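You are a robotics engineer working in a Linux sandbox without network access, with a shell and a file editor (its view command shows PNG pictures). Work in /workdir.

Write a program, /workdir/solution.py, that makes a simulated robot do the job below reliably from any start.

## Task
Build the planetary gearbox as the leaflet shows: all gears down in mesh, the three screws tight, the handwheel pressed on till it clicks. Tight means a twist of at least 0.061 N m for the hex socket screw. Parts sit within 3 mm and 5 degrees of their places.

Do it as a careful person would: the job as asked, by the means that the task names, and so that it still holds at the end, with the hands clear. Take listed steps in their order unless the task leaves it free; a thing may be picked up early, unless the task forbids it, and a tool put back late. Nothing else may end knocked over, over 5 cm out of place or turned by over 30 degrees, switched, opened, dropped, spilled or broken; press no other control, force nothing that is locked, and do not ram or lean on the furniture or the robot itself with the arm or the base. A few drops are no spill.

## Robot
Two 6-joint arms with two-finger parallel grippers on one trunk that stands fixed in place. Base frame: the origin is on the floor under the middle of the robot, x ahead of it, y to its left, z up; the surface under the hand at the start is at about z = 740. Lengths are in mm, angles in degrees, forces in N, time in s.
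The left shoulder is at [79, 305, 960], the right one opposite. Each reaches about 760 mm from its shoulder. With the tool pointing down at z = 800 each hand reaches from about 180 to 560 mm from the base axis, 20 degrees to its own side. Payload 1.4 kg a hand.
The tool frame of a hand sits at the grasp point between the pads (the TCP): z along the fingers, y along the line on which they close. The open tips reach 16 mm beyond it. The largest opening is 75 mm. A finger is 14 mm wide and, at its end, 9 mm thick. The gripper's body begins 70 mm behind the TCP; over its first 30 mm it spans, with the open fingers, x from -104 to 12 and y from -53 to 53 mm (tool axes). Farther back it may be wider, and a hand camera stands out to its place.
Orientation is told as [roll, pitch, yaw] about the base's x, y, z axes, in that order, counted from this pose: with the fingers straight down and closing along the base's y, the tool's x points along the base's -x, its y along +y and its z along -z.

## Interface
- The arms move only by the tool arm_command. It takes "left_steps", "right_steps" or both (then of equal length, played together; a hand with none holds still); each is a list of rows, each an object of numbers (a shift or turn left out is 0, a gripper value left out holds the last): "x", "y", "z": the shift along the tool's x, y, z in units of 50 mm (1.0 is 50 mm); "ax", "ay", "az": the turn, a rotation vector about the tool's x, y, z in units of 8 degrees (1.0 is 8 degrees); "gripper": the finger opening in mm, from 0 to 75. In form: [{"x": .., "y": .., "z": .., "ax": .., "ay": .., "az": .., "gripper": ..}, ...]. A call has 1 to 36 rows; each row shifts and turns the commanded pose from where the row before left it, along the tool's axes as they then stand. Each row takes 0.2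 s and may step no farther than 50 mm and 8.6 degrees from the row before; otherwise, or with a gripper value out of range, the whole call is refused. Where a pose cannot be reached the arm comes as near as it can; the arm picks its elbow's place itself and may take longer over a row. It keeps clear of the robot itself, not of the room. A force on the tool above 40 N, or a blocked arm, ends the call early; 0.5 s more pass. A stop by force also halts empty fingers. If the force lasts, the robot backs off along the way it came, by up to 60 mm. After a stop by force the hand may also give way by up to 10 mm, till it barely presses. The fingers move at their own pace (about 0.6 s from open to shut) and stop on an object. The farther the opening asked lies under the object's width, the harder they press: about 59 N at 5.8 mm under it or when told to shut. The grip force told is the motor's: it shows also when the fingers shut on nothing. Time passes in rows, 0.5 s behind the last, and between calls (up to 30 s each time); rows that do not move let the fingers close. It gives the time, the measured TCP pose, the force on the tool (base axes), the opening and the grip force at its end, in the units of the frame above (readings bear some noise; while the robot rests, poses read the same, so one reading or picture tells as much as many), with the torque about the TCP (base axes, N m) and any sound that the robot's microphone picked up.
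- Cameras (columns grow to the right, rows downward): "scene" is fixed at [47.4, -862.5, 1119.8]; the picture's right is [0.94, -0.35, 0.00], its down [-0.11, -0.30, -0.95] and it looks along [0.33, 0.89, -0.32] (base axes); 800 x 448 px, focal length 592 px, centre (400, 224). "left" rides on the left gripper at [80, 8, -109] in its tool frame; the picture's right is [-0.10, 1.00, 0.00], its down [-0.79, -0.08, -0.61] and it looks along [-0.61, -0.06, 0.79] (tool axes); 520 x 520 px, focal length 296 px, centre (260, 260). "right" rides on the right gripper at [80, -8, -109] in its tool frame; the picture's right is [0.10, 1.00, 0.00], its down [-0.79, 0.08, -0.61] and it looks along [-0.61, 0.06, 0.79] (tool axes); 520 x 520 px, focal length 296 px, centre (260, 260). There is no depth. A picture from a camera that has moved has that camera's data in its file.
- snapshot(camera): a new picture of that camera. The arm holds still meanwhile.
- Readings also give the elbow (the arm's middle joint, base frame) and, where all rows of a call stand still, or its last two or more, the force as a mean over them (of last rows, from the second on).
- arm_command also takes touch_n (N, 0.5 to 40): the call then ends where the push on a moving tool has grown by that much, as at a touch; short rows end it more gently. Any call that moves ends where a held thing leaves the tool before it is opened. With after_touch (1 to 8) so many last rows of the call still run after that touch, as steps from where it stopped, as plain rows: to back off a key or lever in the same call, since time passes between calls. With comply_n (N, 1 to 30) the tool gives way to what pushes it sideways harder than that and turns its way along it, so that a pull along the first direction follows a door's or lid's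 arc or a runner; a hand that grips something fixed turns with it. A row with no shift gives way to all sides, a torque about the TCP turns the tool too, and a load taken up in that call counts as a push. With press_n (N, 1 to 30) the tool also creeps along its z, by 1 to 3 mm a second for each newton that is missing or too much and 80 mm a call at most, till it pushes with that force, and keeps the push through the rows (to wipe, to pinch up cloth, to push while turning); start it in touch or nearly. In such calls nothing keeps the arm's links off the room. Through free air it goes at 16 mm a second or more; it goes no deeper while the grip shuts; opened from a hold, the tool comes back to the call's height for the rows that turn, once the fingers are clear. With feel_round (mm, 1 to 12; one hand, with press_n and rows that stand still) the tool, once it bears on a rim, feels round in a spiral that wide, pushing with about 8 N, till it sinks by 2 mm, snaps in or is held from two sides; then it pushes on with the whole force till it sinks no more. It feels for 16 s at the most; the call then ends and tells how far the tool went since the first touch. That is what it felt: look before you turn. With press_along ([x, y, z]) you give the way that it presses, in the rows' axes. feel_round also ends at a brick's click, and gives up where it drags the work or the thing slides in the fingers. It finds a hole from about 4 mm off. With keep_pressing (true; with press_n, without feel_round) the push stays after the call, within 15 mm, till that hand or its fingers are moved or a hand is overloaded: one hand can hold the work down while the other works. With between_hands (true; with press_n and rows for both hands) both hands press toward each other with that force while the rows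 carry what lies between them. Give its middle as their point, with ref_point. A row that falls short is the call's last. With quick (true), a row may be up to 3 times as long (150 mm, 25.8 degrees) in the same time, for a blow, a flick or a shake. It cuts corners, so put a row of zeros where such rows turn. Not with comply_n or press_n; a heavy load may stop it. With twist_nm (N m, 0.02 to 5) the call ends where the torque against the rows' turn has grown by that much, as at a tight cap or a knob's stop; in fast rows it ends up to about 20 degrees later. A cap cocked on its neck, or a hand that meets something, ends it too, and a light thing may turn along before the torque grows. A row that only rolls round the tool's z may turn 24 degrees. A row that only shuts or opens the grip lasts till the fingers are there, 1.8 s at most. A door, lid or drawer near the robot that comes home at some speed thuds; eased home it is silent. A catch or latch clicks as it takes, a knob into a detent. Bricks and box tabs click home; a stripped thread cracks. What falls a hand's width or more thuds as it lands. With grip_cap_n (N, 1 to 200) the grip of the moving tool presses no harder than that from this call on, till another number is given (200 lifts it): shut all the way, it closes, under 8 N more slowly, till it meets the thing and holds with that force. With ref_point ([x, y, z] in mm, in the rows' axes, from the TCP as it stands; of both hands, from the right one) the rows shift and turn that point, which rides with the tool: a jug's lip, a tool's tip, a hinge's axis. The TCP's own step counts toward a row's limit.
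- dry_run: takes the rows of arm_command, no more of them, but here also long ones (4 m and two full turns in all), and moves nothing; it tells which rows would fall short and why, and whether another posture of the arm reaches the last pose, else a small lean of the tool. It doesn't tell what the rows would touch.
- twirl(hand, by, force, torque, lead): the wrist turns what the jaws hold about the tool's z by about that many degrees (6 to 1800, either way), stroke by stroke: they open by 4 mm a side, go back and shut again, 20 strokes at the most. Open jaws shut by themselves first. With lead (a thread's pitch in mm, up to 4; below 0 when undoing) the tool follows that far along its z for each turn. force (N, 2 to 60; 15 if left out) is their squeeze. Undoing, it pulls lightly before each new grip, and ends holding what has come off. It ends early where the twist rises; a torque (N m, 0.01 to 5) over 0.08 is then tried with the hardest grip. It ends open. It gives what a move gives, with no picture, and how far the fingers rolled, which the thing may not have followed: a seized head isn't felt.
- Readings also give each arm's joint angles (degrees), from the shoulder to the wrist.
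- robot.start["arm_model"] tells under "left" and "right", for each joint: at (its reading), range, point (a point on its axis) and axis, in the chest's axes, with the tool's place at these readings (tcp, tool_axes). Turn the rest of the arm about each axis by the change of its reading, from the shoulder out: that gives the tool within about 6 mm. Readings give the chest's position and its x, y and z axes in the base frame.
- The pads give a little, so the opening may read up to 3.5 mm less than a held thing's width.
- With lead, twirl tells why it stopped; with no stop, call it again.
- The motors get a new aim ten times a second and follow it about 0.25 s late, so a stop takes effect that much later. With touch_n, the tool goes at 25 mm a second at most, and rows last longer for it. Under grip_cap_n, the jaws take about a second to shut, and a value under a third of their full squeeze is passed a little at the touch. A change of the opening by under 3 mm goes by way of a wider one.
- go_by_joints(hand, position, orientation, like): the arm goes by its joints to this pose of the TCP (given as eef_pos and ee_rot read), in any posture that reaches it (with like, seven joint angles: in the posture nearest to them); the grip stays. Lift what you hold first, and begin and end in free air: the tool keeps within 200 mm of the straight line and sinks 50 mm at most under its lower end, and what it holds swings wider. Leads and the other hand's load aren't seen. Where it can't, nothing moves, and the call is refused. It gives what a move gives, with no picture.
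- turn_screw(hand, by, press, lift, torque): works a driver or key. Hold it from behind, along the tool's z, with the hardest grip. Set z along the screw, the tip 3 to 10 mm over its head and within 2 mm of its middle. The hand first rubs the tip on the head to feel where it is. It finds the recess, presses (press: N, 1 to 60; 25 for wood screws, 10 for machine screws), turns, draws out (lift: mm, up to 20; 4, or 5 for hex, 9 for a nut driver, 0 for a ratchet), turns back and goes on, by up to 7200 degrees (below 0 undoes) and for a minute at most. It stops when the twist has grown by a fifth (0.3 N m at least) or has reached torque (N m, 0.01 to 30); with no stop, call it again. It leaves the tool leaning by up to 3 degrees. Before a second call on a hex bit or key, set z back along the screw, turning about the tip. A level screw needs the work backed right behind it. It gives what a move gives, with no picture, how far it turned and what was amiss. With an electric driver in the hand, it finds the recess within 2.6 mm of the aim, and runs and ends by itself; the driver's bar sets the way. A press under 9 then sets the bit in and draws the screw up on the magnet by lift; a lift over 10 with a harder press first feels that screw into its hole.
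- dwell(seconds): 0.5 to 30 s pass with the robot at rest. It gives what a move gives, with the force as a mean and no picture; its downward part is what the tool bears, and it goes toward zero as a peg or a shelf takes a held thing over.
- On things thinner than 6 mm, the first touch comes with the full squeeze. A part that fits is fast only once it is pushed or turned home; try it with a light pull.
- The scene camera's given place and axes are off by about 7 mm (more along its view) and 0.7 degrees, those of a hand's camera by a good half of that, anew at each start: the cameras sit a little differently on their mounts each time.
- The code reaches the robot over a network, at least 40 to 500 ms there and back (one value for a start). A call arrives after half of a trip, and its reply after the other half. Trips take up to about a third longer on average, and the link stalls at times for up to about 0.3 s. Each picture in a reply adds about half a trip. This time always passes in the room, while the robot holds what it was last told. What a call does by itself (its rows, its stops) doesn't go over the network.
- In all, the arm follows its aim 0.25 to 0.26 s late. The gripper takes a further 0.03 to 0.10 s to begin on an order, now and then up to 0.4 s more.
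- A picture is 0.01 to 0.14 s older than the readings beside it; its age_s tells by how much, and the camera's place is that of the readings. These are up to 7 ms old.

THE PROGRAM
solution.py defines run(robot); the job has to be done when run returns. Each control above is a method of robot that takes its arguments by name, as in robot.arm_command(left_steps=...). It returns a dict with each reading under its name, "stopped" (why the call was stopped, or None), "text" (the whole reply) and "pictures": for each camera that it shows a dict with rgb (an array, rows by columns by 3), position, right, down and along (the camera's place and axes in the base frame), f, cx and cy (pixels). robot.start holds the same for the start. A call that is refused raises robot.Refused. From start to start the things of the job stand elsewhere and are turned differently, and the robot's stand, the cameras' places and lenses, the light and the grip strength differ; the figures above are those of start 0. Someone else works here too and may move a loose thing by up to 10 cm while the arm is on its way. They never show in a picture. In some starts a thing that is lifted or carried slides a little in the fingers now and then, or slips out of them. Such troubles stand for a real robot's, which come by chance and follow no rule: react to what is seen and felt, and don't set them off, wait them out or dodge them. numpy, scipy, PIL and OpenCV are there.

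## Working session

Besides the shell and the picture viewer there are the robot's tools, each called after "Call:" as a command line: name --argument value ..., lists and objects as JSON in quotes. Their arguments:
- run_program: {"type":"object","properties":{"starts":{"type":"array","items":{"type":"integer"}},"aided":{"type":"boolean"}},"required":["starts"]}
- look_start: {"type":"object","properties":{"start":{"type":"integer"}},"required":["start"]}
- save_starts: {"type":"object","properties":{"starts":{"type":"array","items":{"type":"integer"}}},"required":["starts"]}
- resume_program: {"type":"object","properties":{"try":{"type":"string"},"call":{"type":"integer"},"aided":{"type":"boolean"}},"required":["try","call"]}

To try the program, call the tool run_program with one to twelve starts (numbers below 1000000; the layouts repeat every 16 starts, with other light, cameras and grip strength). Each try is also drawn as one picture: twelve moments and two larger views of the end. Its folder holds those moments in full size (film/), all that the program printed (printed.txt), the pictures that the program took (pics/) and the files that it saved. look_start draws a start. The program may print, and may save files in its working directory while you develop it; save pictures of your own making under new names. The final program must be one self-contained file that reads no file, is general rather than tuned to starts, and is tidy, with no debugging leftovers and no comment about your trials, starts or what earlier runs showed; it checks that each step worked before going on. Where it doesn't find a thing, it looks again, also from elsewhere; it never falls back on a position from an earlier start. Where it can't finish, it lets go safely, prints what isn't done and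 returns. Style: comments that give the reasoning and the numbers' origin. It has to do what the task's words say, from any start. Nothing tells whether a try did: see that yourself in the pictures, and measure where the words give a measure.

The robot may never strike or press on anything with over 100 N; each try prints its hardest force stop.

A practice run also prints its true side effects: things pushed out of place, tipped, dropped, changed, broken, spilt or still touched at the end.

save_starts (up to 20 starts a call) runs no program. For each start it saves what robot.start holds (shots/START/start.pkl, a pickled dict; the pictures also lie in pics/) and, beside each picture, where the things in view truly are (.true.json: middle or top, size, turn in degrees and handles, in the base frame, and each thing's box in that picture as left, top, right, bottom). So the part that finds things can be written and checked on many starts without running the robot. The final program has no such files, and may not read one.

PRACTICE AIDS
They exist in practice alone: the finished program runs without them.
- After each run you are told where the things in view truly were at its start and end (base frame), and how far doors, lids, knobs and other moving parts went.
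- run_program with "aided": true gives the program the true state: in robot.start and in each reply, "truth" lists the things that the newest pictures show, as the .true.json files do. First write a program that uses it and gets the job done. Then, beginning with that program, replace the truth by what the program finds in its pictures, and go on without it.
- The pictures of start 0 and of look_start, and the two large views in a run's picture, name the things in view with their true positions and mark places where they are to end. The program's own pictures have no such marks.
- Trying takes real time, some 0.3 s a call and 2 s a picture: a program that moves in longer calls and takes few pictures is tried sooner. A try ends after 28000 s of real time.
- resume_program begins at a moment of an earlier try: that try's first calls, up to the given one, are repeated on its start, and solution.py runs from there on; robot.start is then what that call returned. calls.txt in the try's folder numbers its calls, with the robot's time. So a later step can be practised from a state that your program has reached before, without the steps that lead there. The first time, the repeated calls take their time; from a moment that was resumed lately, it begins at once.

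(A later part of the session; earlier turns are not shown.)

```bash
cd /workdir && sed -n 225,380p src/65_work.py
```

```text
        if kind is LYING:
            kind, hold = SCREW, STOOD_UP.inverse() @ hold
        seats = [self.base @ seat for seat in self.seats(kind)]
        floor = KEEPER_TOP + 1 if kind is SCREW else HEIGHTS[kind][0]       # what is lower cannot be in the way
        return best_place(hand, room, kind, seats, hold, self.base.p[2] + floor)

    def free_spot(self, thing, giver, taker):
        """A bare place among the parts where one hand can set a thing down and a given grasp take it again."""
        kind, room = thing.kind, self.room(thing)
        hand, lean, way = taker or (giver, 0, GRIPS[kind].ways[0])
        grid = np.array([[x, y, TABLE] for x in range(220, 560, 15) for y in range(-450, 450, 15)])
        gaps = room.gaps(grid + UP, filled=True) - kind.radius
        bare = self.bench.bare(grid[:, None] + np.vstack([circle(kind.radius + 8, 0, 12), [[0, 0, 0]]])).mean(1)
        inside = np.array([self.inside(place) for place in grid])
        reaches = [np.linalg.norm((grid - shoulder(arm.side))[:, :2], axis=1) for arm in (giver, hand)]
        rough = (4 * ramp(gaps, 45, 5) ** 2 + 3 * (1 - bare) + 3 * ramp(inside, 0, -40) + ramp(grid[:, 0], 280, 220)
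                 + 2 * ramp(reaches[0], 380, 520) + 3 * ramp(reaches[1], 380, 500)
                 + np.linalg.norm(grid - self.base.p, axis=1) / 400)
        rough[(gaps < 5) | (inside < -40) | (bare < 0.4)] = np.inf
        options = []
        while rough.min() < np.inf and len(options) < 150:
            best = int(np.argmin(rough))
            options += [(rough[best], Pose(grid[best], rz(yaw))) for yaw in np.arange(0, kind.period or 1, 30)]
            rough[np.linalg.norm(grid - grid[best], axis=1) < 40] = np.inf

        def cost_of(spot):
            cost = best_place(giver, room, kind, [spot], giver.hold)[0]
            return cost if cost == np.inf else cost + best_pick(hand, room, Thing(kind, spot), lean, way)[0]
        spot = cheapest(options, cost_of)[1]
        if spot is None:
            raise Trouble(f"there is no room to set the {kind.name} down")
        return best_place(giver, room, kind, [spot], giver.hold)[1]

    def plan(self, thing, relays):
        """The grasp (hand, lean, way) to take a part with, and the one that takes it over, if any.

        Where no grasp suits both its place and its seat, it is first set down where one does.
        """
        kind, room = thing.kind, self.room(thing)
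        grasps = list(product(self.hands, LEANS, GRIPS[kind].ways))
        if kind is LYING:
            fitting = [(((lean - 45) / 4) ** 2, (hand, lean, way)) for hand, lean, way in grasps if lean >= LYING_LEAN and not way]
        else:
            fitting = [((lean / 10) ** 2, (hand, lean, way)) for hand, lean, way in grasps if abs(lean) <= BUILDING_LEAN]

        @lru_cache(maxsize=None)
        def placing(hand, lean, way):
            return self.best_seat(hand, room, kind, holding(kind, way, lean))[0]

        @lru_cache(maxsize=None)
        def picking(hand, lean, way):
            return best_pick(hand, room, thing, lean, way)
        onto, taker = cheapest(fitting, lambda grasp: placing(*grasp))
        if taker is None:
            raise Trouble(f"no hand reaches the seat of the {kind.name}")
        direct, grasp = cheapest(fitting, lambda grasp: picking(*grasp)[0] + placing(*grasp))
        lift, giver = cheapest([((grasp[1] / 25) ** 2, grasp) for grasp in grasps], lambda grasp: picking(*grasp)[0])
        if giver is None:
            raise Trouble(f"no hand can take the {kind.name}")
        relay = direct > lift + onto + 3 * (1 + relays)
        grasp = giver if relay else grasp
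        note("==", kind.name, thing.pose.p, "relay" if relay else "direct", grasp[0].name, grasp[1], picking(*grasp)[0], onto, direct, lift, "t", max(hand.reply["time_s"] for hand in self.hands))
        thing.pose = picking(*grasp)[1]
        return grasp, taker if relay else None

    def fetch(self, thing):
        """Take a loose part so that it can be built in; tells the hand."""
        for relays in range(5):
            self.failed_picks.append(thing.pose.p)
            (hand, lean, way), taker = self.plan(thing, relays)
            picked = self.pick(hand, thing, lean, way)
            self.failed_picks.pop()
            if picked and taker is None and not thing.askew:
                return hand
            if picked:
                self.put_down(hand, taker)
        raise Trouble(f"the {thing.kind.name} could not be brought to its seat")

    # ------------------------------------------------------------ building

    def sighted(self, view, thing, reach):
        """A built part's pose as this view shows it, in the base's frame."""
        pose = self.base @ thing.pose
        hidden = view.hand.load(view.tool)
        for other in self.built:
            place = self.base @ other.pose
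            if other is not thing and other.kind is not BEARING and thing.kind in (SUN, PLANET) and (
                    other.kind is RING or flat(place.p - view.camera.p) < flat(pose.p - view.camera.p)):
                hidden = hidden + other.kind.solids(place)
        seen = thing.kind.fit(view, pose, reach, hidden)
        local = self.base.inverse() @ seen
        local.score, local.share = seen.score, seen.share
        snap(view, "after", thing.kind, seen) if reach > 3 else 0
        note(" built" if reach > 3 else "   gear", thing.kind.name, rz(self.base.yaw - view.tool.yaw - 180) @ (local.p - thing.pose.p), wrap(local.yaw - thing.pose.yaw, thing.kind.period or 1), seen.score, seen.share)
        return local

    def see_gears(self, view):
        """Note how the teeth stand. The gears turn together, so each one that shows tells it for all."""
        total = 0.02 * polar(1, self.mesh * 18)         # a tooth's pitch counts as a full turn here
        for gear in [] if self.placed(RING) else self.placed(SUN) + self.placed(PLANET):
            seen = self.sighted(view, gear, 1.5)
            # A planet turns 12/18 as far as the sun, the other way; a tooth of the sun meets its gap.
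            mesh = seen.yaw if gear.kind is PLANET else 10 - seen.yaw * 12 / 18
            total = total + polar(seen.share ** 3 * (seen.score > 0.75), mesh * 18)
            note("     mesh", wrap(mesh, 20))
        self.mesh = heading(total) / 18

    def approach(self, hand):
        """Carry the held part over its seat, which is told in the base's frame."""
        kind = hand.thing.kind
        for _ in range(3):
            seat = self.best_seat(hand, self.room(hand.thing), kind, hand.hold)[1]
            if seat is None:
                raise Trouble(f"the hand does not reach the seat of the {kind.name}")
            seat, before = self.base.inverse() @ seat, self.base
            self.travel(hand, (self.base @ Pose([*seat.p[:2], HEIGHTS[kind][2] + 36], seat.R)) @ hand.hold)
            view = hand.look()
            self.see_held(view)
            if not self.see_base(view, 6):
                hand.go(within_reach(hand, hand.pose.moved(UP * 70)), rest=2)
                if not self.find_base([view, hand.look()]):
                    raise Trouble("the base is not where it was")
            elif flat(self.base.p - before.p) < 12:
                self.see_gears(view)
                return seat
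        raise Trouble("the base does not stay in its place")

    def insert(self, hand):
        """Lower the held part onto a seat, and tell that seat."""
        kind, seat, aside = hand.thing.kind, self.approach(hand), np.zeros(3)
        rest, entry, first = HEIGHTS[kind]
        down, clashes, entered = rest + np.clip((entry - rest) / 2, 2.5, 4), 0, 0
        push = PUSH / 2 if kind is RING else PUSH       # held by its wall, the ring tilts under more
        # A planet that comes down too near the sun lands on it, so it is better off a little too far out.
        outward, away = seat.p * [1, 1, 0] / POST_CIRCLE * (kind is PLANET), 0.4

        def tool(height):
            meshed = nearest_alike(kind, self.seats(kind)[0], seat.yaw).R @ rz(TOOTH_SEARCH[clashes] * kind.period)
            return self.base @ Pose([*seat.p[:2], height], meshed) @ hand.hold

        def part():
            return self.base.inverse() @ hand.part

        def check():
            view = hand.look()
            score = self.see_held(view)
            self.see_base(view, 3)
            self.see_gears(view)
            return score
        # A trial run stops just short of the work: it shows how the joints trail there.
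        hand.descend(tool(first + 4))
        check()
        note(" @ trial", where(self, hand, seat), hand.trail)
        hand.heard = ""
        for along, across in SEARCH[:5] if kind is RING else SEARCH:
            # Held parts seem about 0.5 mm nearer to the camera than they are.
```

```bash
cd /workdir && cat src/50_room.py src/55_grasp.py
```

```text
# ---------------------------------------------------------------- free room

def along_line(corners, spacing):
    """Points on a chain of straight lines, at most spacing apart."""
    corners = np.array(corners, float)
    return np.vstack([np.linspace(a, b, 2 + int(np.linalg.norm(b - a) / spacing)) for a, b in zip(corners, corners[1:])])


@lru_cache(maxsize=64)
def gripper_points(*openings):
    """Points on the gripper's underside in the tool frame (from the description and from pictures)."""
    points = []
    for opening, sign in product(openings, (1, -1)):
        for tip, knee, root in ((0, 0, 0), (7, 10, 25)):
            edge = [(7, root, -53), (7, knee, -18), (6, tip, TIP), (-6, tip, TIP), (-21, tip, -1), (-62, knee, -38),
                    (-100, knee, -66)]
            points.append((along_line(edge, 5) + [0, opening / 2, 0]) * [1, sign, 1])
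    for z in (-68, -100):
        points.append(along_line([(12, -50, z), (12, 50, z), (-104, 50, z), (-104, -50, z), (12, -50, z)], 10))
    points.append(along_line([(-45, -50, -68), (-45, 50, -68)], 10))
    points.append(circle(90, -150, 36) - [TCP_FROM_WRIST[0], 0, 0])                 # the wrist's motor
    for y in (-18, 0, 18):                                                          # the camera on its bar
        points.append(along_line([(10, y / 2, -117), (64, y, -117), (80, y, -106), (96, y, -122)], 8))
    return np.vstack(points)


class Room:
    """What stands on the bench, as upright blocks with rounded corners, and the leaflets behind them."""

    def __init__(self, backdrop, base, board):
        self.backdrop, self.board = backdrop, board
        self.blocks = np.zeros((0, 8))
        self.add_base(base)
        self.add_board(board)

    def add(self, pose, top, radius=0.0, at=(0, 0), half=(0, 0), hollow=-1e3):
        """A block in the frame of a pose: a box of these half sizes, grown by radius, with a round hollow."""
        block = [*pose.at([*at, top]), np.radians(pose.yaw), *half, radius, hollow]
        self.blocks = np.vstack([self.blocks, block])

    def add_part(self, kind, pose):
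        if kind is KEEPER:
            for angle in POST_ANGLES:
                self.add(pose @ Pose([0, 0, 0], rz(angle)), kind.height, 8, (23, 0), (23, 0))
        elif kind is RING:
            self.add(pose, kind.height, kind.radius, hollow=46)
        elif kind is SUN:
            self.add(pose, 14, kind.radius)
            self.add(pose, kind.height, 5)
        else:
            self.add(pose, kind.height, kind.radius)

    def add_base(self, base):
        self.add(base, DISC_TOP, DISC_RADIUS)
        self.add(base, POST_TOP, 3)
        for angle in POST_ANGLES:
            self.add(base, POST_TOP, 4, polar(POST_CIRCLE, angle)[:2])

    def add_board(self, board):
        self.add(board, BOARD_TOP, 0, (-9, 71.5), (48, 104.5))
        self.add(board, HOLDER_TOP, 10.5)
        self.add(board, HANDLE_TOP, 0, half=(36, 10))
        for peg in PEGS:
            self.add(board, PEG_SHOULDER, 6, peg)
            self.add(board, PEG_TOP, 3.5, peg)

    def gaps(self, points, floor=0.0, filled=False):
        """Distance from each point to the nearest thing that is higher than floor; below 0 inside it."""
        blocks = self.blocks[self.blocks[:, 2] > floor + 0.5]
        x, y, top, yaw, half_x, half_y, radius, hollow = blocks.T
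        hollow = hollow - 1e3 * filled
        dx, dy = points[:, :1] - x, points[:, 1:2] - y
        u = np.abs(dx * np.cos(yaw) + dy * np.sin(yaw)) - half_x
        v = np.abs(dy * np.cos(yaw) - dx * np.sin(yaw)) - half_y
        beside = np.hypot(np.maximum(u, 0), np.maximum(v, 0)) + np.minimum(np.maximum(u, v), 0) - radius
        beside, above = np.maximum(beside, hollow - np.hypot(dx, dy)), points[:, 2:] - top
        gaps = np.hypot(np.maximum(beside, 0), np.maximum(above, 0)) + np.minimum(np.maximum(beside, above), 0)
        # The leaflets lean back by about 32 degrees from the upright.
        before = np.interp(points[:, 1], *self.backdrop) - points[:, 0]
        return np.minimum(gaps.min(1), 0.85 * before + 0.53 * (points[:, 2] - TABLE))

    def on_board(self, place, margin=0.0):
        x, y, _ = self.board.inverse().at(place)
        return BOARD_SIDES[0] + margin < x < BOARD_SIDES[1] - margin and BOARD_SIDES[2] + margin < y < BOARD_SIDES[3] - margin

    def footing(self, tool, opening):
        """The height over the bench at which open fingertips meet the ground: one may come down on the board."""
        return BOARD_TOP * any(self.on_board(tool.at([0, side * (opening / 2 + 4.5), TIP]), 2) for side in (1, -1))

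    def hides(self, eye, thing):
        """Whether the key or its holder stands between a camera and a thing."""
        x, y, z = self.board.inverse().at(np.linspace(thing.at([0, 0, 7]), eye, 60)).T
        handle = (np.abs(x) < 42) & (np.abs(y) < 16) & (z > HANDLE_BOTTOM - 6) & (z < HANDLE_TOP + 6)
        return bool(np.any(handle | (np.hypot(x, y) < 14) & (z < HOLDER_TOP + 3)))

    def clearance(self, tool, openings, floor=0.0):
        """How free a gripper is at this pose. Its upper parts are less well known and must keep farther off."""
        points = gripper_points(*openings)
        return float(np.min(self.gaps(tool.at(points), floor) - 5 * ramp(points[:, 2], -20, -60)))


class Bench:
    """A map of where the views show bare wood, and where the white leaflets begin behind the parts."""
    STEP, MIDDLE, HALF = 5.0, Pose([600, 0, TABLE]), 700

    def __init__(self, views):
        def laid_flat(view, mask):
            return view.from_above(mask.astype(np.float32) * view.free, self.MIDDLE, self.HALF, self.STEP)
        seen = sum(laid_flat(view, view.free) for view in views)
        self.wood = sum(laid_flat(view, view.tinted(wood)) for view in views) / np.maximum(seen, 1)
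        paper = sum(laid_flat(view, view.tinted(white) > 0.9 * wood_level(view)) for view in views)
        ticks = np.arange(len(seen)) * self.STEP - self.HALF
        sheets = (paper > self.wood * seen) & (ticks + self.MIDDLE.p[0] > 400)
        sheets = cv2.morphologyEx(sheets.astype(np.uint8), cv2.MORPH_CLOSE, np.ones((7, 7)))
        sheets = cv2.morphologyEx(sheets, cv2.MORPH_OPEN, np.ones((15, 7)))         # wider than any part
        front = np.argmax(sheets, 1)
        # A leaflet stands on the bench; pale floor beyond the bench's end has no wood before it.
        standing = sheets.any(1) & (self.wood[np.arange(len(front)), front - 8] > 0.5)
        standing = cv2.blur(standing[:, None].astype(np.float32), (1, 21))[:, 0] > 0.45
        front = np.where(standing & sheets.any(1), ticks[front] + self.MIDDLE.p[0], 1200.0)
        self.backdrop = ticks, cv2.erode(front[:, None], np.ones((5, 1)))[:, 0] - self.STEP

    def bare(self, points):
        return np.nan_to_num(sample(self.wood, (points[..., :2] - self.MIDDLE.p[:2] + self.HALF) / self.STEP))

# ---------------------------------------------------------------- grasps

class Grip:
    """How a kind of part is held: where on the part, how wide it is there, and how high the fingertips end."""

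    def __init__(self, width, tips, gap, at=0.0, ways=(0.0,), straddle=None):
        self.width, self.tips, self.at, self.ways = width, tips, at, ways
        self.opening = straddle or width + 2 * gap      # wide enough for the tips to reach the ground beside it


# at is the distance from the part's middle along its x; ways are the tool's yaws in the part's frame.
GRIPS = {
    BEARING: Grip(22, 0.5, 5),
    SUN: Grip(9.6, 16.5, 7, straddle=42),       # by the shaft: the teeth must stay free
    PLANET: Grip(39, 1.5, 6),                   # the pads close on two teeth each
    RING: Grip(10.5, 2, 7, 51.7, (90, -90)),    # by its wall; it is wider than the gripper
    KEEPER: Grip(16, 0.7, 6, 23),               # across an arm, with the hub toward the camera
    SCREW: Grip(8.5, 10.3, 7),                  # by the head
    LYING: Grip(8.5, 0.5, 8.5, -1.5, range(0, 360, 30)),    # by the head, so that the shank sticks out
    HANDWHEEL: Grip(33, 1.5, 7),
}
LEANS = (0, 7, -7, 14, -14, 21, -21, 28, -28, 35, 42, 45, 48)
BUILDING_LEAN = 21              # with more, the camera sees too little of a seat
LYING_LEAN = 42                 # with less, the gripper's body is in the way once a lying screw is upright
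HOVER = 45.0


def tips_height(kind, lean):
    """How far above a part's underside the fingers end. A steep lean only moves a screw, and takes it deeper."""
    return 4.0 if kind is SCREW and lean > BUILDING_LEAN else GRIPS[kind].tips


def holding(kind, yaw, lean):
    """The tool's pose in a part's frame."""
    grip = GRIPS[kind]
    # A leaning finger ends in a corner 6.5 mm off its middle; it should meet the part 3 mm from its end, or higher.
    height = tips_height(kind, lean) + TIP * np.cos(np.radians(lean)) + 6.5 * abs(np.sin(np.radians(lean)))
    back = min(TIP - 3, (height - grip.tips - 2) / np.cos(np.radians(lean))) * np.sin(np.radians(lean))
    return Pose(polar(-back, yaw, height) + [grip.at, 0, 0], tool_axes(yaw, lean))


def alike(kind, pose):
    """All the poses in which a part looks the same."""
    return [pose @ Pose([0, 0, 0], rz(angle)) for angle in np.arange(0, 360, kind.period or 10)]


def nearest_alike(kind, pose, yaw):
    return pose @ Pose([0, 0, 0], rz(yaw - pose.yaw + wrap(pose.yaw - yaw, kind.period or 1e-3)))


def within_reach(hand, pose):
    """High poses reach less far, so they are drawn in toward the shoulder."""
    for _ in range(25):
        if leeway(hand.joints(pose)) > 1:
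            break
        pose = pose.moved(polar(-8, hand.outward(pose.p)))
    return pose


def vantage(hand, target, swing, ahead, height, lean):
    """A pose from which the camera looks at a target; as near to the wanted one as the arm gets, or None."""
    yaw = hand.outward(target) + swing
    place = target + polar(ahead, yaw, height)
    for _ in range(40):
        pose = Pose(place, tool_axes(yaw, lean))
        if hand.spare(pose) > 5:
            return pose
        if leeway(hand.joints(pose)) > 5:
            place = place + [10, 0, 0]          # too near the robot's stand
        else:
            place = place - polar(10, hand.outward(place))
            lean = min(lean + 1.5, 25)
            yaw = heading(target - place + polar(110, yaw))
    return None


def cheapest(options, cost_of):
    """The lowest total cost and its option. Options come as (known part of the cost, option)."""
    best = np.inf, None
    for known, option in sorted(options, key=lambda pair: pair[0]):
        if known >= best[0] - 0.05:
            break
        cost = known + cost_of(option)
        if cost < best[0]:
            best = cost, option
    return best


def twist(hand, tool):
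    """What it costs to have the wrist turned away from its middle."""
    return 0.4 * (wrap(tool.yaw + 180 - hand.outward(tool.p)) / 90) ** 2


def effort(hand, room, tool, openings, floor):
    """How awkward a tool pose and the way down to it are; infinite where they are not possible."""
    spare = hand.spare(tool, PUSH)
    if spare > 2:
        spare = min(spare, hand.spare(tool.moved(UP * (HOVER + 10))))
    if spare <= 2:
        return np.inf
    clear = room.clearance(tool, openings, floor)
    if clear < -1:
        return np.inf
    return 3 * ramp(spare, 14, 2) ** 2 + 6 * ramp(clear, 6, -1) ** 2


def best_pick(hand, room, thing, lean, way):
    """The least effort to take a thing with this lean, and the thing's pose that goes with it."""
    hold, grip = holding(thing.kind, way, lean), GRIPS[thing.kind]

    def cost_of(pose):
        tool = pose @ hold
        # A screw's head stands out over the board's edge, so a finger may rest on the board beside it.
        ledge = room.footing(tool, grip.opening) * (thing.kind is SCREW and lean <= BUILDING_LEAN)
        lowest = tool.moved(UP * (ledge - tips_height(thing.kind, lean)))
        cost = effort(hand, room, lowest, (grip.width, grip.opening), pose.p[2] + ledge) + ledge / 6
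        if cost < np.inf:
            cost += sum(0.7 * room.hides((tool @ hand.mount).p + UP * rise, pose) for rise in (0, HOVER))
        return cost
    # A lying screw is best taken by its sides, else by its ends; taken aslant, it may jump away.
    aslant = (thing.kind is LYING) * (2 * (way % 180 > 0) + 2 * (way % 90 > 0))
    return cheapest([(aslant + twist(hand, pose @ hold), pose) for pose in alike(thing.kind, thing.pose)], cost_of)


def viewpoint(hand, room, thing, tool, opening, higher):
    """A pose near this one, if possible so much higher, from which the camera sees a thing past the key."""
    steps = product(range(-120, 121, 20), (0, 20, 40, 60))
    for swing, rise in sorted(steps, key=lambda step: abs(step[0]) + abs(step[1] - higher)):
        pose = Pose(thing.p + UP * rise, rz(swing)) @ Pose(-thing.p) @ tool
        if not room.hides((pose @ hand.mount).p, thing) and (
                swing == rise == 0 or hand.spare(pose) > 3 and room.clearance(pose, (opening,)) > 12):
            return pose
    return tool


def best_place(hand, room, kind, seats, hold, floor=0.0):
    """The least effort to set a held part on one of these seats, and that seat as the part should lie."""
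    openings = GRIPS[kind].width, GRIPS[kind].width + 7
    return cheapest([(twist(hand, pose @ hold), pose) for seat in seats for pose in alike(kind, seat)],
                    lambda pose: effort(hand, room, pose @ hold, openings, floor))


def clear_way(hand, room, goal, opening, load=None):
    """Poses that lead the hand to a goal, as low as the things on the bench allow; load: points in the tool frame."""
    start = hand.pose
    points = gripper_points(opening)[::3]
    points = points if load is None else np.vstack([points, load])
    ways = []
    for z in range(int(min(start.p[2], goal.p[2])), 975, 15):
        way = [within_reach(hand, Pose([*pose.p[:2], max(z, pose.p[2])], pose.R)) for pose in (start, goal)]
        if min(leeway(hand.joints(pose)) for pose in way) < -2:
            continue
        aims = hand.rows_to(hand.joints(way[0]), hand.joints(way[1]), 20)
        # On its way the tool sags by up to 12 mm and cuts the corners.
        clear = min(room.gaps(hand.true_pose(q).at(points) - UP * 12).min() for q in aims)
        if clear > 12:
            return way
        ways.append((clear, way))
    if not ways or max(clear for clear, _ in ways) < 0:
        raise Trouble("there is no clear way")
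    return max(ways, key=lambda way: way[0])[1]
```

```bash
cd /workdir && cat src/60_job.py
```

```text
# ---------------------------------------------------------------- the bench

class Thing:
    """A part and where it is: on the bench, or once it is built in, in the base's frame."""

    def __init__(self, kind, pose):
        self.kind, self.pose = kind, pose
        self.askew = False          # it does not lie flat, so it cannot be built in as it is taken
        self.turned = 0.0           # degrees that a screw has been driven in
        self.tight = False


# Wide pictures are taken from these places of the right hand (x, y, yaw); the left hand's are mirrored.
LOOKOUTS = ((250, -130, 25), (390, -90, 25), (440, -250, 0), (400, -400, -15), (250, -380, -10))
OTHER_LOOKOUTS = ((280, -230, 0), (310, -70, 50), (430, -150, -30), (470, -300, 45), (410, -430, 35), (300, -450, 15))


class Survey:
    """Calibrates the arms, and keeps track of where everything is."""

    def __init__(self, robot):
        self.robot = robot
        self.hands = [Hand(robot, "right"), Hand(robot, "left")]
        self.start_views = {hand: View(hand, robot.start["pictures"][hand.name]) for hand in self.hands}
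        self.views = []                 # the wide pictures in which parts are looked for
        self.base = self.board = self.bench = self.area = None
        self.loose, self.built, self.failed_picks = [], [], []

    def placed(self, kind):
        return [thing for thing in self.built if thing.kind is kind]

    def room(self, without=None):
        room = Room(self.bench.backdrop, self.base, self.board)
        for thing in self.loose:
            if thing is not without:
                room.add_part(thing.kind, thing.pose)
        for thing in self.built:
            if thing is not without:
                room.add_part(thing.kind, self.base @ thing.pose)
        return room

    def handle(self):
        """A solid that covers the key's handle."""
        return self.board.at(list(product((-39, 39), (-13, 13), (HANDLE_BOTTOM - 3, HANDLE_TOP + 3))))

    def dark_solids(self, thing):
        """Solids that cover what stands near a screw and could pass for a piece of it."""
        board = list(product(np.add(BOARD_SIDES[:2], (-2, 2)), np.add(BOARD_SIDES[2:], (-2, 2)), (0, BOARD_TOP)))
        solids = [self.handle(), self.board.at(board), self.board.at(np.vstack([circle(13, 0), circle(13, HOLDER_TOP)])),
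                  self.base.at(np.vstack([circle(DISC_RADIUS + 2, 0), circle(DISC_RADIUS + 2, DISC_TOP)]))]
        near = [other for other in self.loose if other is not thing and flat(other.pose.p - thing.pose.p) < 100]
        return solids + [solid for other in near if other.kind is not KEEPER for solid in other.kind.solids(other.pose, 1.5)]

    @staticmethod
    def parking(hand):
        return Pose([270, -380 * hand.side, 950], tool_axes(0))

    def park(self, hand):
        here = hand.pose
        if here.p[2] < 900:
            hand.go(within_reach(hand, Pose([*here.p[:2], 925], here.R)))
        hand.go(self.parking(hand), step=45, rest=0)

    def first_look(self, hand):
        """Wide pictures from the bench's near edge, where nothing tall stands; they also show the fingers."""
        views = [self.start_views[hand]]
        for x, y, yaw in ((265, 380, -10), (265, 260, 0), (275, 140, 15)):
            hand.go(Pose([x, -y * hand.side, 935], tool_axes(yaw * hand.side)), step=45, rest=2)
            views.append(hand.look())
        hand.gains = wood_gains(views)
        hand.fingers = views[0], finger_edges(views)
        calibrate([hand], Pose([0, 0, TABLE]))
        self.views += views
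        return views

    def wide_look(self, hand, lookouts, height=945):
        """Pictures of the bench from above, with shut fingers, which hide less."""
        views = []
        for x, y, yaw in lookouts:
            pose = within_reach(hand, Pose([x, y * hand.side, height], tool_axes(yaw * hand.side, 3)))
            hand.go(pose, step=45, grip=0, rest=2)
            views.append(hand.look())
        self.views += views
        return views

    def sight_base(self, view, near=None):
        """Add a view of the bare base to its hand's calibration, if it shows well."""
        view.update()
        place, score = spot_base(view, near, 260 if near is None else 120)
        base = fit_base(view, Pose(place), doubt=10, tilt_doubt=3, find_yaw=True) if score > 0.45 else None
        if base is None or base.posts_seen < 2 or base.rim_points < 45:
            return False
        view.hand.sightings.append((view.q, view.camera.inverse() @ base))
        self.base = calibrate([hand for hand in self.hands if hand.sightings], self.base or
                              Pose([*base.p[:2], TABLE], rz(base.yaw)))
        return True

    def study_base(self, hand):
        """Look at the base from several sides and heights, which tells the arm's joint offsets apart."""
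        for swing, ahead, height, lean in ((0, 20, 170, 0), (-50, 40, 130, 0), (-85, 30, 90, 0), (0, 45, 90, 0),
                                           (50, 40, 130, 0), (85, 30, 90, 0), (0, -20, 150, 20)):
            pose = vantage(hand, self.base.p, swing, ahead, height, lean)
            if pose is not None:
                hand.go(pose, grip=75, rest=2)
                self.views.append(hand.look())
                self.sight_base(self.views[-1], self.base.p)
                note("base", hand.name, swing, pose.p, len(hand.sightings), hand.offsets, self.base.p, self.base.yaw)

    def survey(self):
        """The readings are off by degrees, so both arms are first calibrated against the base and the parts."""
        self.park(self.hands[1])
        for hand in self.hands:
            any(self.sight_base(view) for view in self.first_look(hand)[::-1])
            if self.base is None and hand is self.hands[-1]:
                any(self.sight_base(view) for view in self.wide_look(hand, OTHER_LOOKOUTS))
            self.park(hand)
        if self.base is None:
            any(self.sight_base(view) for view in self.wide_look(self.hands[0], OTHER_LOOKOUTS))
        if self.base is None:
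            raise Trouble("the base was not found")
        for hand in self.hands:
            self.study_base(hand)
            self.wide_look(hand, LOOKOUTS)
            self.park(hand)
        for view in self.views:
            view.update()
        keep("survey", dict(state=freeze(self), views=[frozen_view(v) for v in self.views]))
        self.refine()
        self.bench = Bench(self.views)

    def refine(self):
        """Parts that show from several places carry the calibration over to the rest of the bench."""
        marks = []
        for kind in (SUN, PLANET, RING, KEEPER, SCREW, HANDWHEEL):
            for best in self.seen(kind, TABLE, 30)[:kind.count]:
                marks.append([(pose.view, pose.at([0, 0, kind.middle])) for pose in best.group if pose.share > 0.8])
        self.base = calibrate(self.hands, self.base, [mark for mark in marks if len(mark) > 1])
        for view in self.views:
            view.update()

    def seen(self, kind, z, within):
        return agree([pose for view in self.views for pose in sightings(view, kind, z)], within)

    def take_stock(self):
        """Find the board and the loose parts in the wide pictures."""
        bearings = self.seen(BEARING, TABLE + BOARD_TOP, 12)
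        self.board = self.find_board(bearings[:3]) or self.board
        if self.board is None:
            raise Trouble("the board with the key was not found")
        self.loose = []
        for kind in sorted(PARTS, key=lambda kind: -kind.radius):
            found = [Thing(kind, pose) for pose in self.seen(kind, TABLE, 10 + kind.radius / 4)
                     if self.plausible(kind, pose)]
            if kind is BEARING:
                found += [Thing(kind, pose) for pose in bearings if self.room().on_board(pose.p)]
            if kind is SCREW:
                found = [self.judged(thing) for thing in found[:12]]
            kept = []
            for thing in sorted(found, key=self.credit, reverse=True):
                if all(flat(thing.pose.p - other.pose.p) > 12 for other in kept):
                    kept.append(thing)
            self.loose += [thing for thing in kept if self.credit(thing)][:kind.count - len(self.placed(kind))]
        if self.area is None:           # where the parts lay at first, the bench is known to be free for them
            self.area = cv2.convexHull(np.float32([thing.pose.p[:2] for thing in self.loose] + [self.base.p[:2]]))
        [note("stock", thing.kind.name, thing.pose.p, thing.pose.weight, thing.pose.yaw) for thing in self.loose]

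    def judged(self, thing):
        """What a supposed screw turns out to be; one that many views showed counts for more."""
        kind, pose = judge_screw(self.views, thing.pose, self.dark_solids(thing))
        pose.weight *= min(0.5 + thing.pose.weight / 4, 1)
        return Thing(kind, pose)

    def failures_at(self, thing):
        """How often nothing could be taken from a thing's place; it may only look like a part."""
        return sum(flat(place - thing.pose.p) < 12 for place in self.failed_picks)

    def credit(self, thing):
        """How much speaks for a supposed part. Nobody moves one more than 10 cm, though it may roll on."""
        astray = 0 if self.area is None else -self.inside(thing.pose.p)
        return thing.pose.weight * 0.4 ** self.failures_at(thing) * ramp(astray, 170, 100) ** 3

    def inside(self, place):
        """How far a place lies inside the area that the parts took up at first."""
        return cv2.pointPolygonTest(self.area, (float(place[0]), float(place[1])), True)

    def plausible(self, kind, pose):
        """Pegs, holes and posts look like screws, but no part lies inside another thing."""
        return self.room().gaps(pose.at([[0, 0, 1.0]]))[0] > 0 and (kind.radius > 12 or len(pose.group) > 1)

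    def find_board(self, bearings):
        """The board's pose, from the key's red handle and then from the board's own dark edges and pegs."""
        handles = self.seen(HANDLE, TABLE + HANDLE_BOTTOM, 25)
        if not handles or not (bearings or self.board):
            return None
        handle = handles[0]
        toward = self.board.at([0, 100, 0]) if self.board else np.median([pose.p for pose in bearings], 0)
        guess = Pose([*handle.p[:2], TABLE], rz(handle.yaw + (0 if handle.inverse().at(toward)[1] > 0 else 180)))
        corners = guess.at(np.column_stack([box(*BOARD_SIDES), np.zeros(4)]))
        views = [view for view in self.views if view.shows(corners).sum() > 2]
        fits = []
        for view in sorted(views, key=lambda view: flat(view.camera.p - guess.p))[:4]:
            image, mask = view.tinted(dark), view.free_of([HANDLE.hull(handle)]).astype(np.float32)
            pose = BOARD.match(view, image, mask, guess, 20, 2.0, np.arange(-8, 8.1, 2))
            fits.append(BOARD.match(view, image, mask, pose, 3, 1.0, [-1, 0, 1]))
        fits = [pose for pose in fits if pose.score > 0.4]
        note("board", guess.p, guess.yaw, [(f.p, f.yaw, f.score) for f in fits])
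        if not fits:
            return self.board or guess
        return Pose(np.median([pose.p for pose in fits], 0),
                    guess.R @ rz(np.median([wrap(pose.yaw - guess.yaw) for pose in fits])))

    def see_base(self, view, doubt=4.0, guess=None):
        """Correct the base's pose from a view; False if it is not there."""
        hidden, keepers, near = view.hand.load(view.tool), self.placed(KEEPER), guess or self.base
        covers = [thing.kind.hull(near @ thing.pose, 1.5) for thing in self.placed(RING) + keepers]
        base = fit_base(view, near, hidden + covers, doubt, posts=not keepers, find_yaw=guess is not None)
        note(" base", None if base is None else (base.p - self.base.p, wrap(base.yaw - self.base.yaw), base.R[:2, 2] * 57.3, base.rim_points, base.posts_seen))
        if base is None or abs(base.p[2] - TABLE) > 8:
            return False
        yaw = base.yaw
        for keeper in keepers:          # it hides the posts, and tells the base's turn in their stead
            pose = KEEPER.fit(view, base @ keeper.pose, 2, hidden, any_yaw=False)
            if pose.score < 0.6 or abs(wrap(pose.yaw - base.yaw, 120)) > 3:
                pose = KEEPER.fit(view, base @ keeper.pose, 2, hidden)
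            note(" keeper", (base.inverse() @ pose).p, wrap(pose.yaw - base.yaw, 120), pose.score, pose.share)
            if pose.score < 0.45:
                return False
            yaw = pose.yaw
        # The base looks the same every 120 degrees; it is taken to have turned the least.
        self.base = base @ Pose([0, 0, 0], rz(self.base.yaw + wrap(yaw - self.base.yaw, 120) - base.yaw))
        return True

    def find_base(self, views):
        """Look for the base in these views, also where it may have been pushed to."""
        spots = [(*spot_base(view, self.base.p, 130, laden=True), view) for view in views]
        for place, score, view in sorted(spots, key=lambda spot: -spot[1])[:4]:
            note(" spot", place - self.base.p, score)
            if score > 0.35 and self.see_base(view, 12, Pose(place, self.base.R)):
                return True
        return False

    def look_again(self, closer):
        """Forget where the loose things were, and find them anew; first from where the trouble was."""
        self.views = [hand.look() for hand in self.hands]
        for hand in self.hands:
            self.park(hand)
        for hand in self.hands:
            self.wide_look(hand, LOOKOUTS)
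            self.wide_look(hand, OTHER_LOOKOUTS, 920 if closer else 945)
            self.park(hand)
        keep(f"look{int(self.hands[1].reply['time_s'])}", dict(state=freeze(self), views=[frozen_view(v) for v in self.views], built=[(t.kind.name, t.pose.p, t.pose.R) for t in self.built]))
        self.find_base(self.views)
        self.take_stock()
```

```bash
cd /workdir && sed -n 378,400p src/65_work.py; cat src/40_hand.py
```

```text
        hand.heard = ""
        for along, across in SEARCH[:5] if kind is RING else SEARCH:
            # Held parts seem about 0.5 mm nearer to the camera than they are.
            along = (along / 2 if kind is PLANET else along) - 0.5
            dither = rz(hand.pose.yaw + 180) @ [along, across, 0] + self.base.R @ outward * away
            hand.descend(tool(entry).moved(aside + dither), beyond=5, height=30 + first - entry)
            note(" @ in", where(self, hand, seat), hand.force, "aside", rz(-hand.pose.yaw - 180) @ aside, along, across, away)
            aside = made_up(aside, self.base.R @ (part().p - seat.p) - dither)
            for _ in range(2):
                height = part().p[2]
                hand.press(max(height - rest, 0) if height < entry - 3 else 1, push)
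                note(" @ on", where(self, hand, seat), hand.force)
                if not rest + 1.5 < part().p[2] < min(entry - 3, height - 1):
                    break
            if entry == first and 0.5 < part().p[2] - first < 8:        # nothing stands that high
                hand.felt_at(hand.part.p[2] + first - 0.5 - part().p[2])
                note(" @ lower", where(self, hand, seat))
            if part().p[2] > rest + 2 and (kind in (PLANET, RING) or part().p[2] < entry - 2):
                # Teeth that stand on teeth, and a part that sticks in its fit, come free when it is rocked.
                swing = 120 / max(kind.radius, 20)
                hand.swivel(hand.part.p, swing * np.array([0.5, 1, 0.5, 0, -0.5, -1, -0.5, 0]), push)
                hand.press(max(part().p[2] - rest, 0) if part().p[2] < entry - 2 else 1, push)
                note(" @ rocked", where(self, hand, seat), hand.force)

# ---------------------------------------------------------------- the arms
# Friction makes each joint stop short of its command (degrees, measured from the readings).
TRAIL_DOWN = np.array([0.35, 0.65, 0.35, -0.35, 0.0, 0.0])       # on a straight way down
TRAIL_UP = np.array([0.0, -0.8, -0.85, 0.6, 0.0, 0.0])
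FRICTION = np.array([0.35, 0.72, 0.6, 0.47, 0.4, 0.4])           # half the difference between the two
SAG = np.array([0.0, -0.07, -0.25, 0.12, 0.0, 0.0])              # their mean
SWING_BACK = 1.0                # the first joint comes from this far aside, so that it always trails the same way
SWING_PLAY = 0.17               # its gear's play to either side, which the readings do not show
PUSH = 4.0                      # N; enough to seat a part, and to keep the loose base from sliding
STIFFNESS = np.array([40.0, 40.0, 40.0, 10.0, 10.0, 10.0])      # N m per radian, from pressing on the bench
# The robot keeps the corners of the gripper's body and of its camera ahead of these x (found by dry runs).
BODY_CORNERS = np.array([[x, y, z] for x in (12, -104) for y in (-53, 53) for z in (-70, -100)] + [[96, 0, -122]], float)
BODY_LIMITS = np.array([174.0] * 8 + [112.0])
STAND_FRONT, STAND_TOP = 172.0, 879.0       # lower down, the stand reaches farther out toward the camera


class Hand:
    """One arm. Poses given to and by it are true ones: the readings, corrected by the calibration."""

    def __init__(self, robot, name):
        self.robot, self.name = robot, name
        self.side = 1 if name == "right" else -1
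        self.offsets, self.mount = np.zeros(6), camera_mount(self.side)
        self.fingers, self.sightings = None, []
        self.gains = np.ones(3, np.float32)     # they take out its camera's colour cast
        self.thing = self.hold = None       # the part that it holds, and the tool's pose in that part's frame
        self.first_hold = None              # that pose as the first picture showed it
        self.q, self.play, self.heard = None, 0.0, ""
        self.read(robot.start)
        self.aim = self.q.copy()            # the commanded joint angles
        self.trail = TRAIL_DOWN             # how far they lay beyond the readings after the last way down
        self.touching = False

    def read(self, reply):
        self.reply = reply
        axes = Rotation.from_euler("xyz", reply[self.name + "_ee_rot"], degrees=True).as_matrix() @ DOWN
        q = inverse(Pose(reply[self.name + "_eef_pos"], axes), self.side)
        if q is None:
            q = np.delete(reply[self.name + "_joint angles"], 2)
        if self.q is not None:
            self.play = np.clip(q[0] - self.q[0], -SWING_PLAY, SWING_PLAY)
        q[0] -= self.play
        self.q = q
        self.opening = reply[self.name + "_opening"]
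        self.force = np.array(reply[self.name + "_force"])
        self.heard += str(reply.get("heard") or "")
        note("  heard", reply["heard"]) if reply.get("heard") else 0
        return reply

    def true_pose(self, q):
        return forward(q + self.offsets, self.side)

    @property
    def pose(self):
        return self.true_pose(self.q)

    @property
    def part(self):
        """The pose of the held part."""
        return self.pose @ self.hold.inverse()

    def load(self, tool):
        """Solids that cover the held part, if any, with the tool at this pose."""
        return [] if self.thing is None else self.thing.kind.solids(tool @ self.hold.inverse(), 1)

    def holds(self):
        """Whether the part is still there; the pads give by up to 3.5 mm."""
        return self.opening > GRIPS[self.thing.kind].width - 4.5

    def felt_at(self, z):
        """The held part's underside is truly at height z. Pictures only fix its line of sight, so it lies on that."""
        sight = self.part.p - (self.pose @ self.mount).p
        self.hold = self.first_hold = self.part.moved(sight * (z - self.part.p[2]) / sight[2]).inverse() @ self.pose

    def joints(self, pose):
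        """The readings at which the tool truly has this pose, or None."""
        q = inverse(pose, self.side)
        return None if q is None else q - self.offsets

    def spare(self, pose, push=0.0):
        """How far a pose is from being out of reach: degrees of a joint, or half the mm to the robot's stand.

        The robot judges the commanded pose, which lies well beyond the true one while the hand pushes down.
        """
        q = self.joints(pose)
        if q is None:
            return -90.0
        pushing = push and pose.p[0] < 330
        corners = forward(q + TRAIL_DOWN + self.thrust(q, push) if pushing else q, self.side).at(BODY_CORNERS)
        gaps = [*(corners[:, 0] - BODY_LIMITS), max(corners[-1, 0] - STAND_FRONT, corners[-1, 2] - STAND_TOP)]
        return min(leeway(q), float(min(gaps)) / 2)

    def outward(self, place):
        """The yaw at which the camera lies between this place and the arm's first axis."""
        return heading(place - shoulder(self.side))

    def look(self):
        return View(self, self.robot.snapshot(camera=self.name)["pictures"][self.name])

    def send(self, aims, grip=None, **options):
        """Command these joint angles one row each, in as many calls as it takes."""
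        for first in range(0, len(aims), 36):
            rows, before, last = [], self.aim, forward(self.aim, self.side)
            for aim in aims[first:first + 36]:
                pose = forward(aim, self.side)
                shift, turned = last.R.T @ (pose.p - last.p) / 50, turn_vector(last.R.T @ pose.R) / 8
                rows.append(dict(zip(("x", "y", "z", "ax", "ay", "az"), map(float, [*shift, *turned]))))
                if grip is not None:
                    rows[-1]["gripper"] = float(grip)
                last, self.aim = pose, np.array(aim)
            try:
                reply = self.read(self.robot.arm_command(**{self.name + "_steps": rows}, **options))
            except self.robot.Refused as refusal:
                self.aim = before
                raise Trouble(f"the robot refused a move ({refusal})") from refusal
            if reply["stopped"] or "short" in reply["text"]:
                self.aim = self.q.copy()        # the robot has set its commanded pose to the measured one
                note("  cut", reply["stopped"], [line[:200] for line in reply["text"].split("\n") if "short" in line]) if not (reply["stopped"] and "twist_nm" in options) else 0
                if reply["stopped"] and "twist_nm" not in options:
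                    raise Trouble(reply["stopped"])
                break
        return reply

    def jump(self, aim):
        """Command joint angles outright; rows only add to the last command, so their errors pile up."""
        pose = forward(aim, self.side)
        angles = Rotation.from_matrix(pose.R @ DOWN).as_euler("xyz", degrees=True)
        try:
            self.read(self.robot.go_by_joints(hand=self.name, position=pose.p.tolist(), orientation=angles.tolist(),
                                              like=np.insert(aim, 2, 0).tolist()))
            self.aim = np.array(aim)
        except self.robot.Refused:
            note("jump refused", aim)
            self.send(self.rows_to(self.aim, aim, 15.0))

    def rows_to(self, start, goal, step):
        """Joint angles on the way from one set to another, at most step mm and 8 degrees apart."""
        a, b = forward(start, self.side), forward(goal, self.side)
        way = [forward(start + (goal - start) * share, self.side) for share in np.linspace(0, 1, 9)]
        length = 8 * max(np.linalg.norm(u.p - v.p) for u, v in zip(way, way[1:]))
        angle = 8 * max(np.linalg.norm(turn_vector(u.R.T @ v.R)) for u, v in zip(way, way[1:]))
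        count = int(np.ceil(max(length / step, angle / 8, 1)))
        aims = []
        for share in np.arange(1, count + 1) / count:
            q = start + (goal - start) * share
            pose = forward(q, self.side)
            # Joint space never leaves the reach; short ways are made straight, long ones level.
            straight = a.p + (b.p - a.p) * share
            place = straight if flat(b.p - a.p) < 60 else np.append(pose.p[:2], straight[2])
            better = inverse(Pose(place, pose.R), self.side)
            aims.append(better if leeway(better) > 0 else q)
        return aims

    def go(self, *poses, step=30.0, grip=None, rest=1):
        """Move through these poses; friction leaves the tool up to about 8 mm short."""
        aims = [self.aim]
        for pose in poses:
            goal = self.joints(pose)
            if leeway(goal) < -2:
                raise Trouble("a place is out of reach")
            aims += self.rows_to(aims[-1], np.clip(goal, LOWEST, HIGHEST), step)
        return self.send(aims[1:] + [aims[-1]] * rest, grip)

    def set_grip(self, opening, **options):
        return self.send([self.aim], opening, **options)

    def toward(self, q, place):
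        """Joint angles like q, but with the TCP at this place; the last two joints and the pitch are kept."""
        ways = np.array([[0, 0, 0, 0, 0, 0], [1, 0, 0, 0, 0, 0], [0, 1, 0, -1, 0, 0], [0, 0, 1, -1, 0, 0]], float)
        for _ in range(5):
            places = self.true_pose(q + 0.01 * ways).p
            slopes = (places[1:] - places[0]).T * 100
            q = q + np.clip(np.linalg.lstsq(slopes, place - places[0], rcond=0.02)[0], -15, 15) @ ways[1:]
        return q

    def lifted(self, q, height):
        return self.toward(q, self.true_pose(q).p + UP * height)

    def descend(self, goal, beyond=0.0, height=32.0):
        """Come straight down to a pose, and go on beyond it unless something is in the way.

        The joints stick and slip in short moves. Only on a long, steady way down do they trail by the
        same amount each time, so each correction is made by going up and coming down again.
        """
        wanted = self.joints(goal)
        if leeway(wanted) < 0:
            raise Trouble("a place is out of reach")
        if self.touching or self.pose.p[2] < goal.p[2] + 5:
            self.rise(goal.p[2] + height / 2 - self.pose.p[2])
        aim = self.lifted(wanted, height) - [SWING_BACK, 0, 0, 0, 0, 0]
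        for joint in (4, 5):
            error = wanted[joint] - self.q[joint]
            aim[joint] = wanted[joint] + np.sign(error) * FRICTION[joint] if abs(error) > 0.4 else self.q[joint]
        self.jump(aim)
        # What the wrist's last joints still lack is made up for by the others.
        wanted[4:] = self.q[4:]
        wanted = self.toward(wanted, goal.p)
        heights = np.linspace(height, -beyond, 1 + int(np.ceil((height + beyond) / 3.5)))[1:]
        aims = [self.lifted(wanted, z) + self.trail for z in heights]
        self.send(aims + aims[-1:])
        self.touching = beyond > 0
        if not self.touching and self.pose.p[2] < goal.p[2] + 4:
            self.trail = self.trail + 0.6 * (self.aim - self.q - self.trail) * [1, 1, 1, 1, 0, 0]
            self.trail = TRAIL_DOWN + np.clip(self.trail - TRAIL_DOWN, -0.6, 0.6)

    def thrust(self, q, force):
        """How far the command must lie beyond these joint angles to push straight down with this force."""
        levers = (self.true_pose(q).p[2] - self.true_pose(q + 0.01 * np.eye(6)).p[:, 2]) / np.radians(0.01) / 1000
        return np.degrees(force * levers / STIFFNESS)

    def press(self, depth, force):
        """Go on straight down by this depth from where the tool stands, and push there."""
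        wanted = self.lifted(self.q, -depth)
        aims = self.rows_to(self.aim, wanted + self.trail + self.thrust(wanted, force), 4.0)
        self.touching = True
        return self.send(aims + aims[-1:])

    def follow(self, poses, push, **options):
        """Move through close poses with each joint's friction made up for, and push down meanwhile."""
        aims, last = [self.aim], self.q
        for pose in poses:
            q = self.joints(pose)
            if q is None:
                raise Trouble("a place is out of reach")
            lead = FRICTION * np.clip((q - last) / 0.15, -1, 1)
            aims += self.rows_to(aims[-1], q + SAG + lead + self.thrust(q, push), 20.0)
            last = q
        self.touching = True
        return self.send(aims[1:], **options)

    def swivel(self, centre, angles, push, **options):
        """Turn the tool about the upright through a point, by each of these angles from where it stands."""
        hold = Pose(centre).inverse() @ self.pose
        return self.follow([Pose(centre, rz(angle)) @ hold for angle in angles], push, **options)

    def rise(self, height, step=10.0, grip=None):
        """Go straight up from where the tool stands."""
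        level = self.q + TRAIL_UP + [self.play, 0, 0, 0, 0, 0]
        aims = self.rows_to(self.aim, level, 15.0)
        self.touching = False
        return self.send(aims + self.rows_to(level, self.lifted(level, max(height, 1)), step), grip)

    @property
    def twist(self):
        """The torque (N m) with which the work resists a clockwise turn; the wrist's friction is in it."""
        return float(self.reply[self.name + "_moment"][2])

    def ease(self):
        """Take the push off, without moving."""
        aim = self.q + 0.5 * self.trail
        return self.send(self.rows_to(self.aim, aim, 10.0))
```

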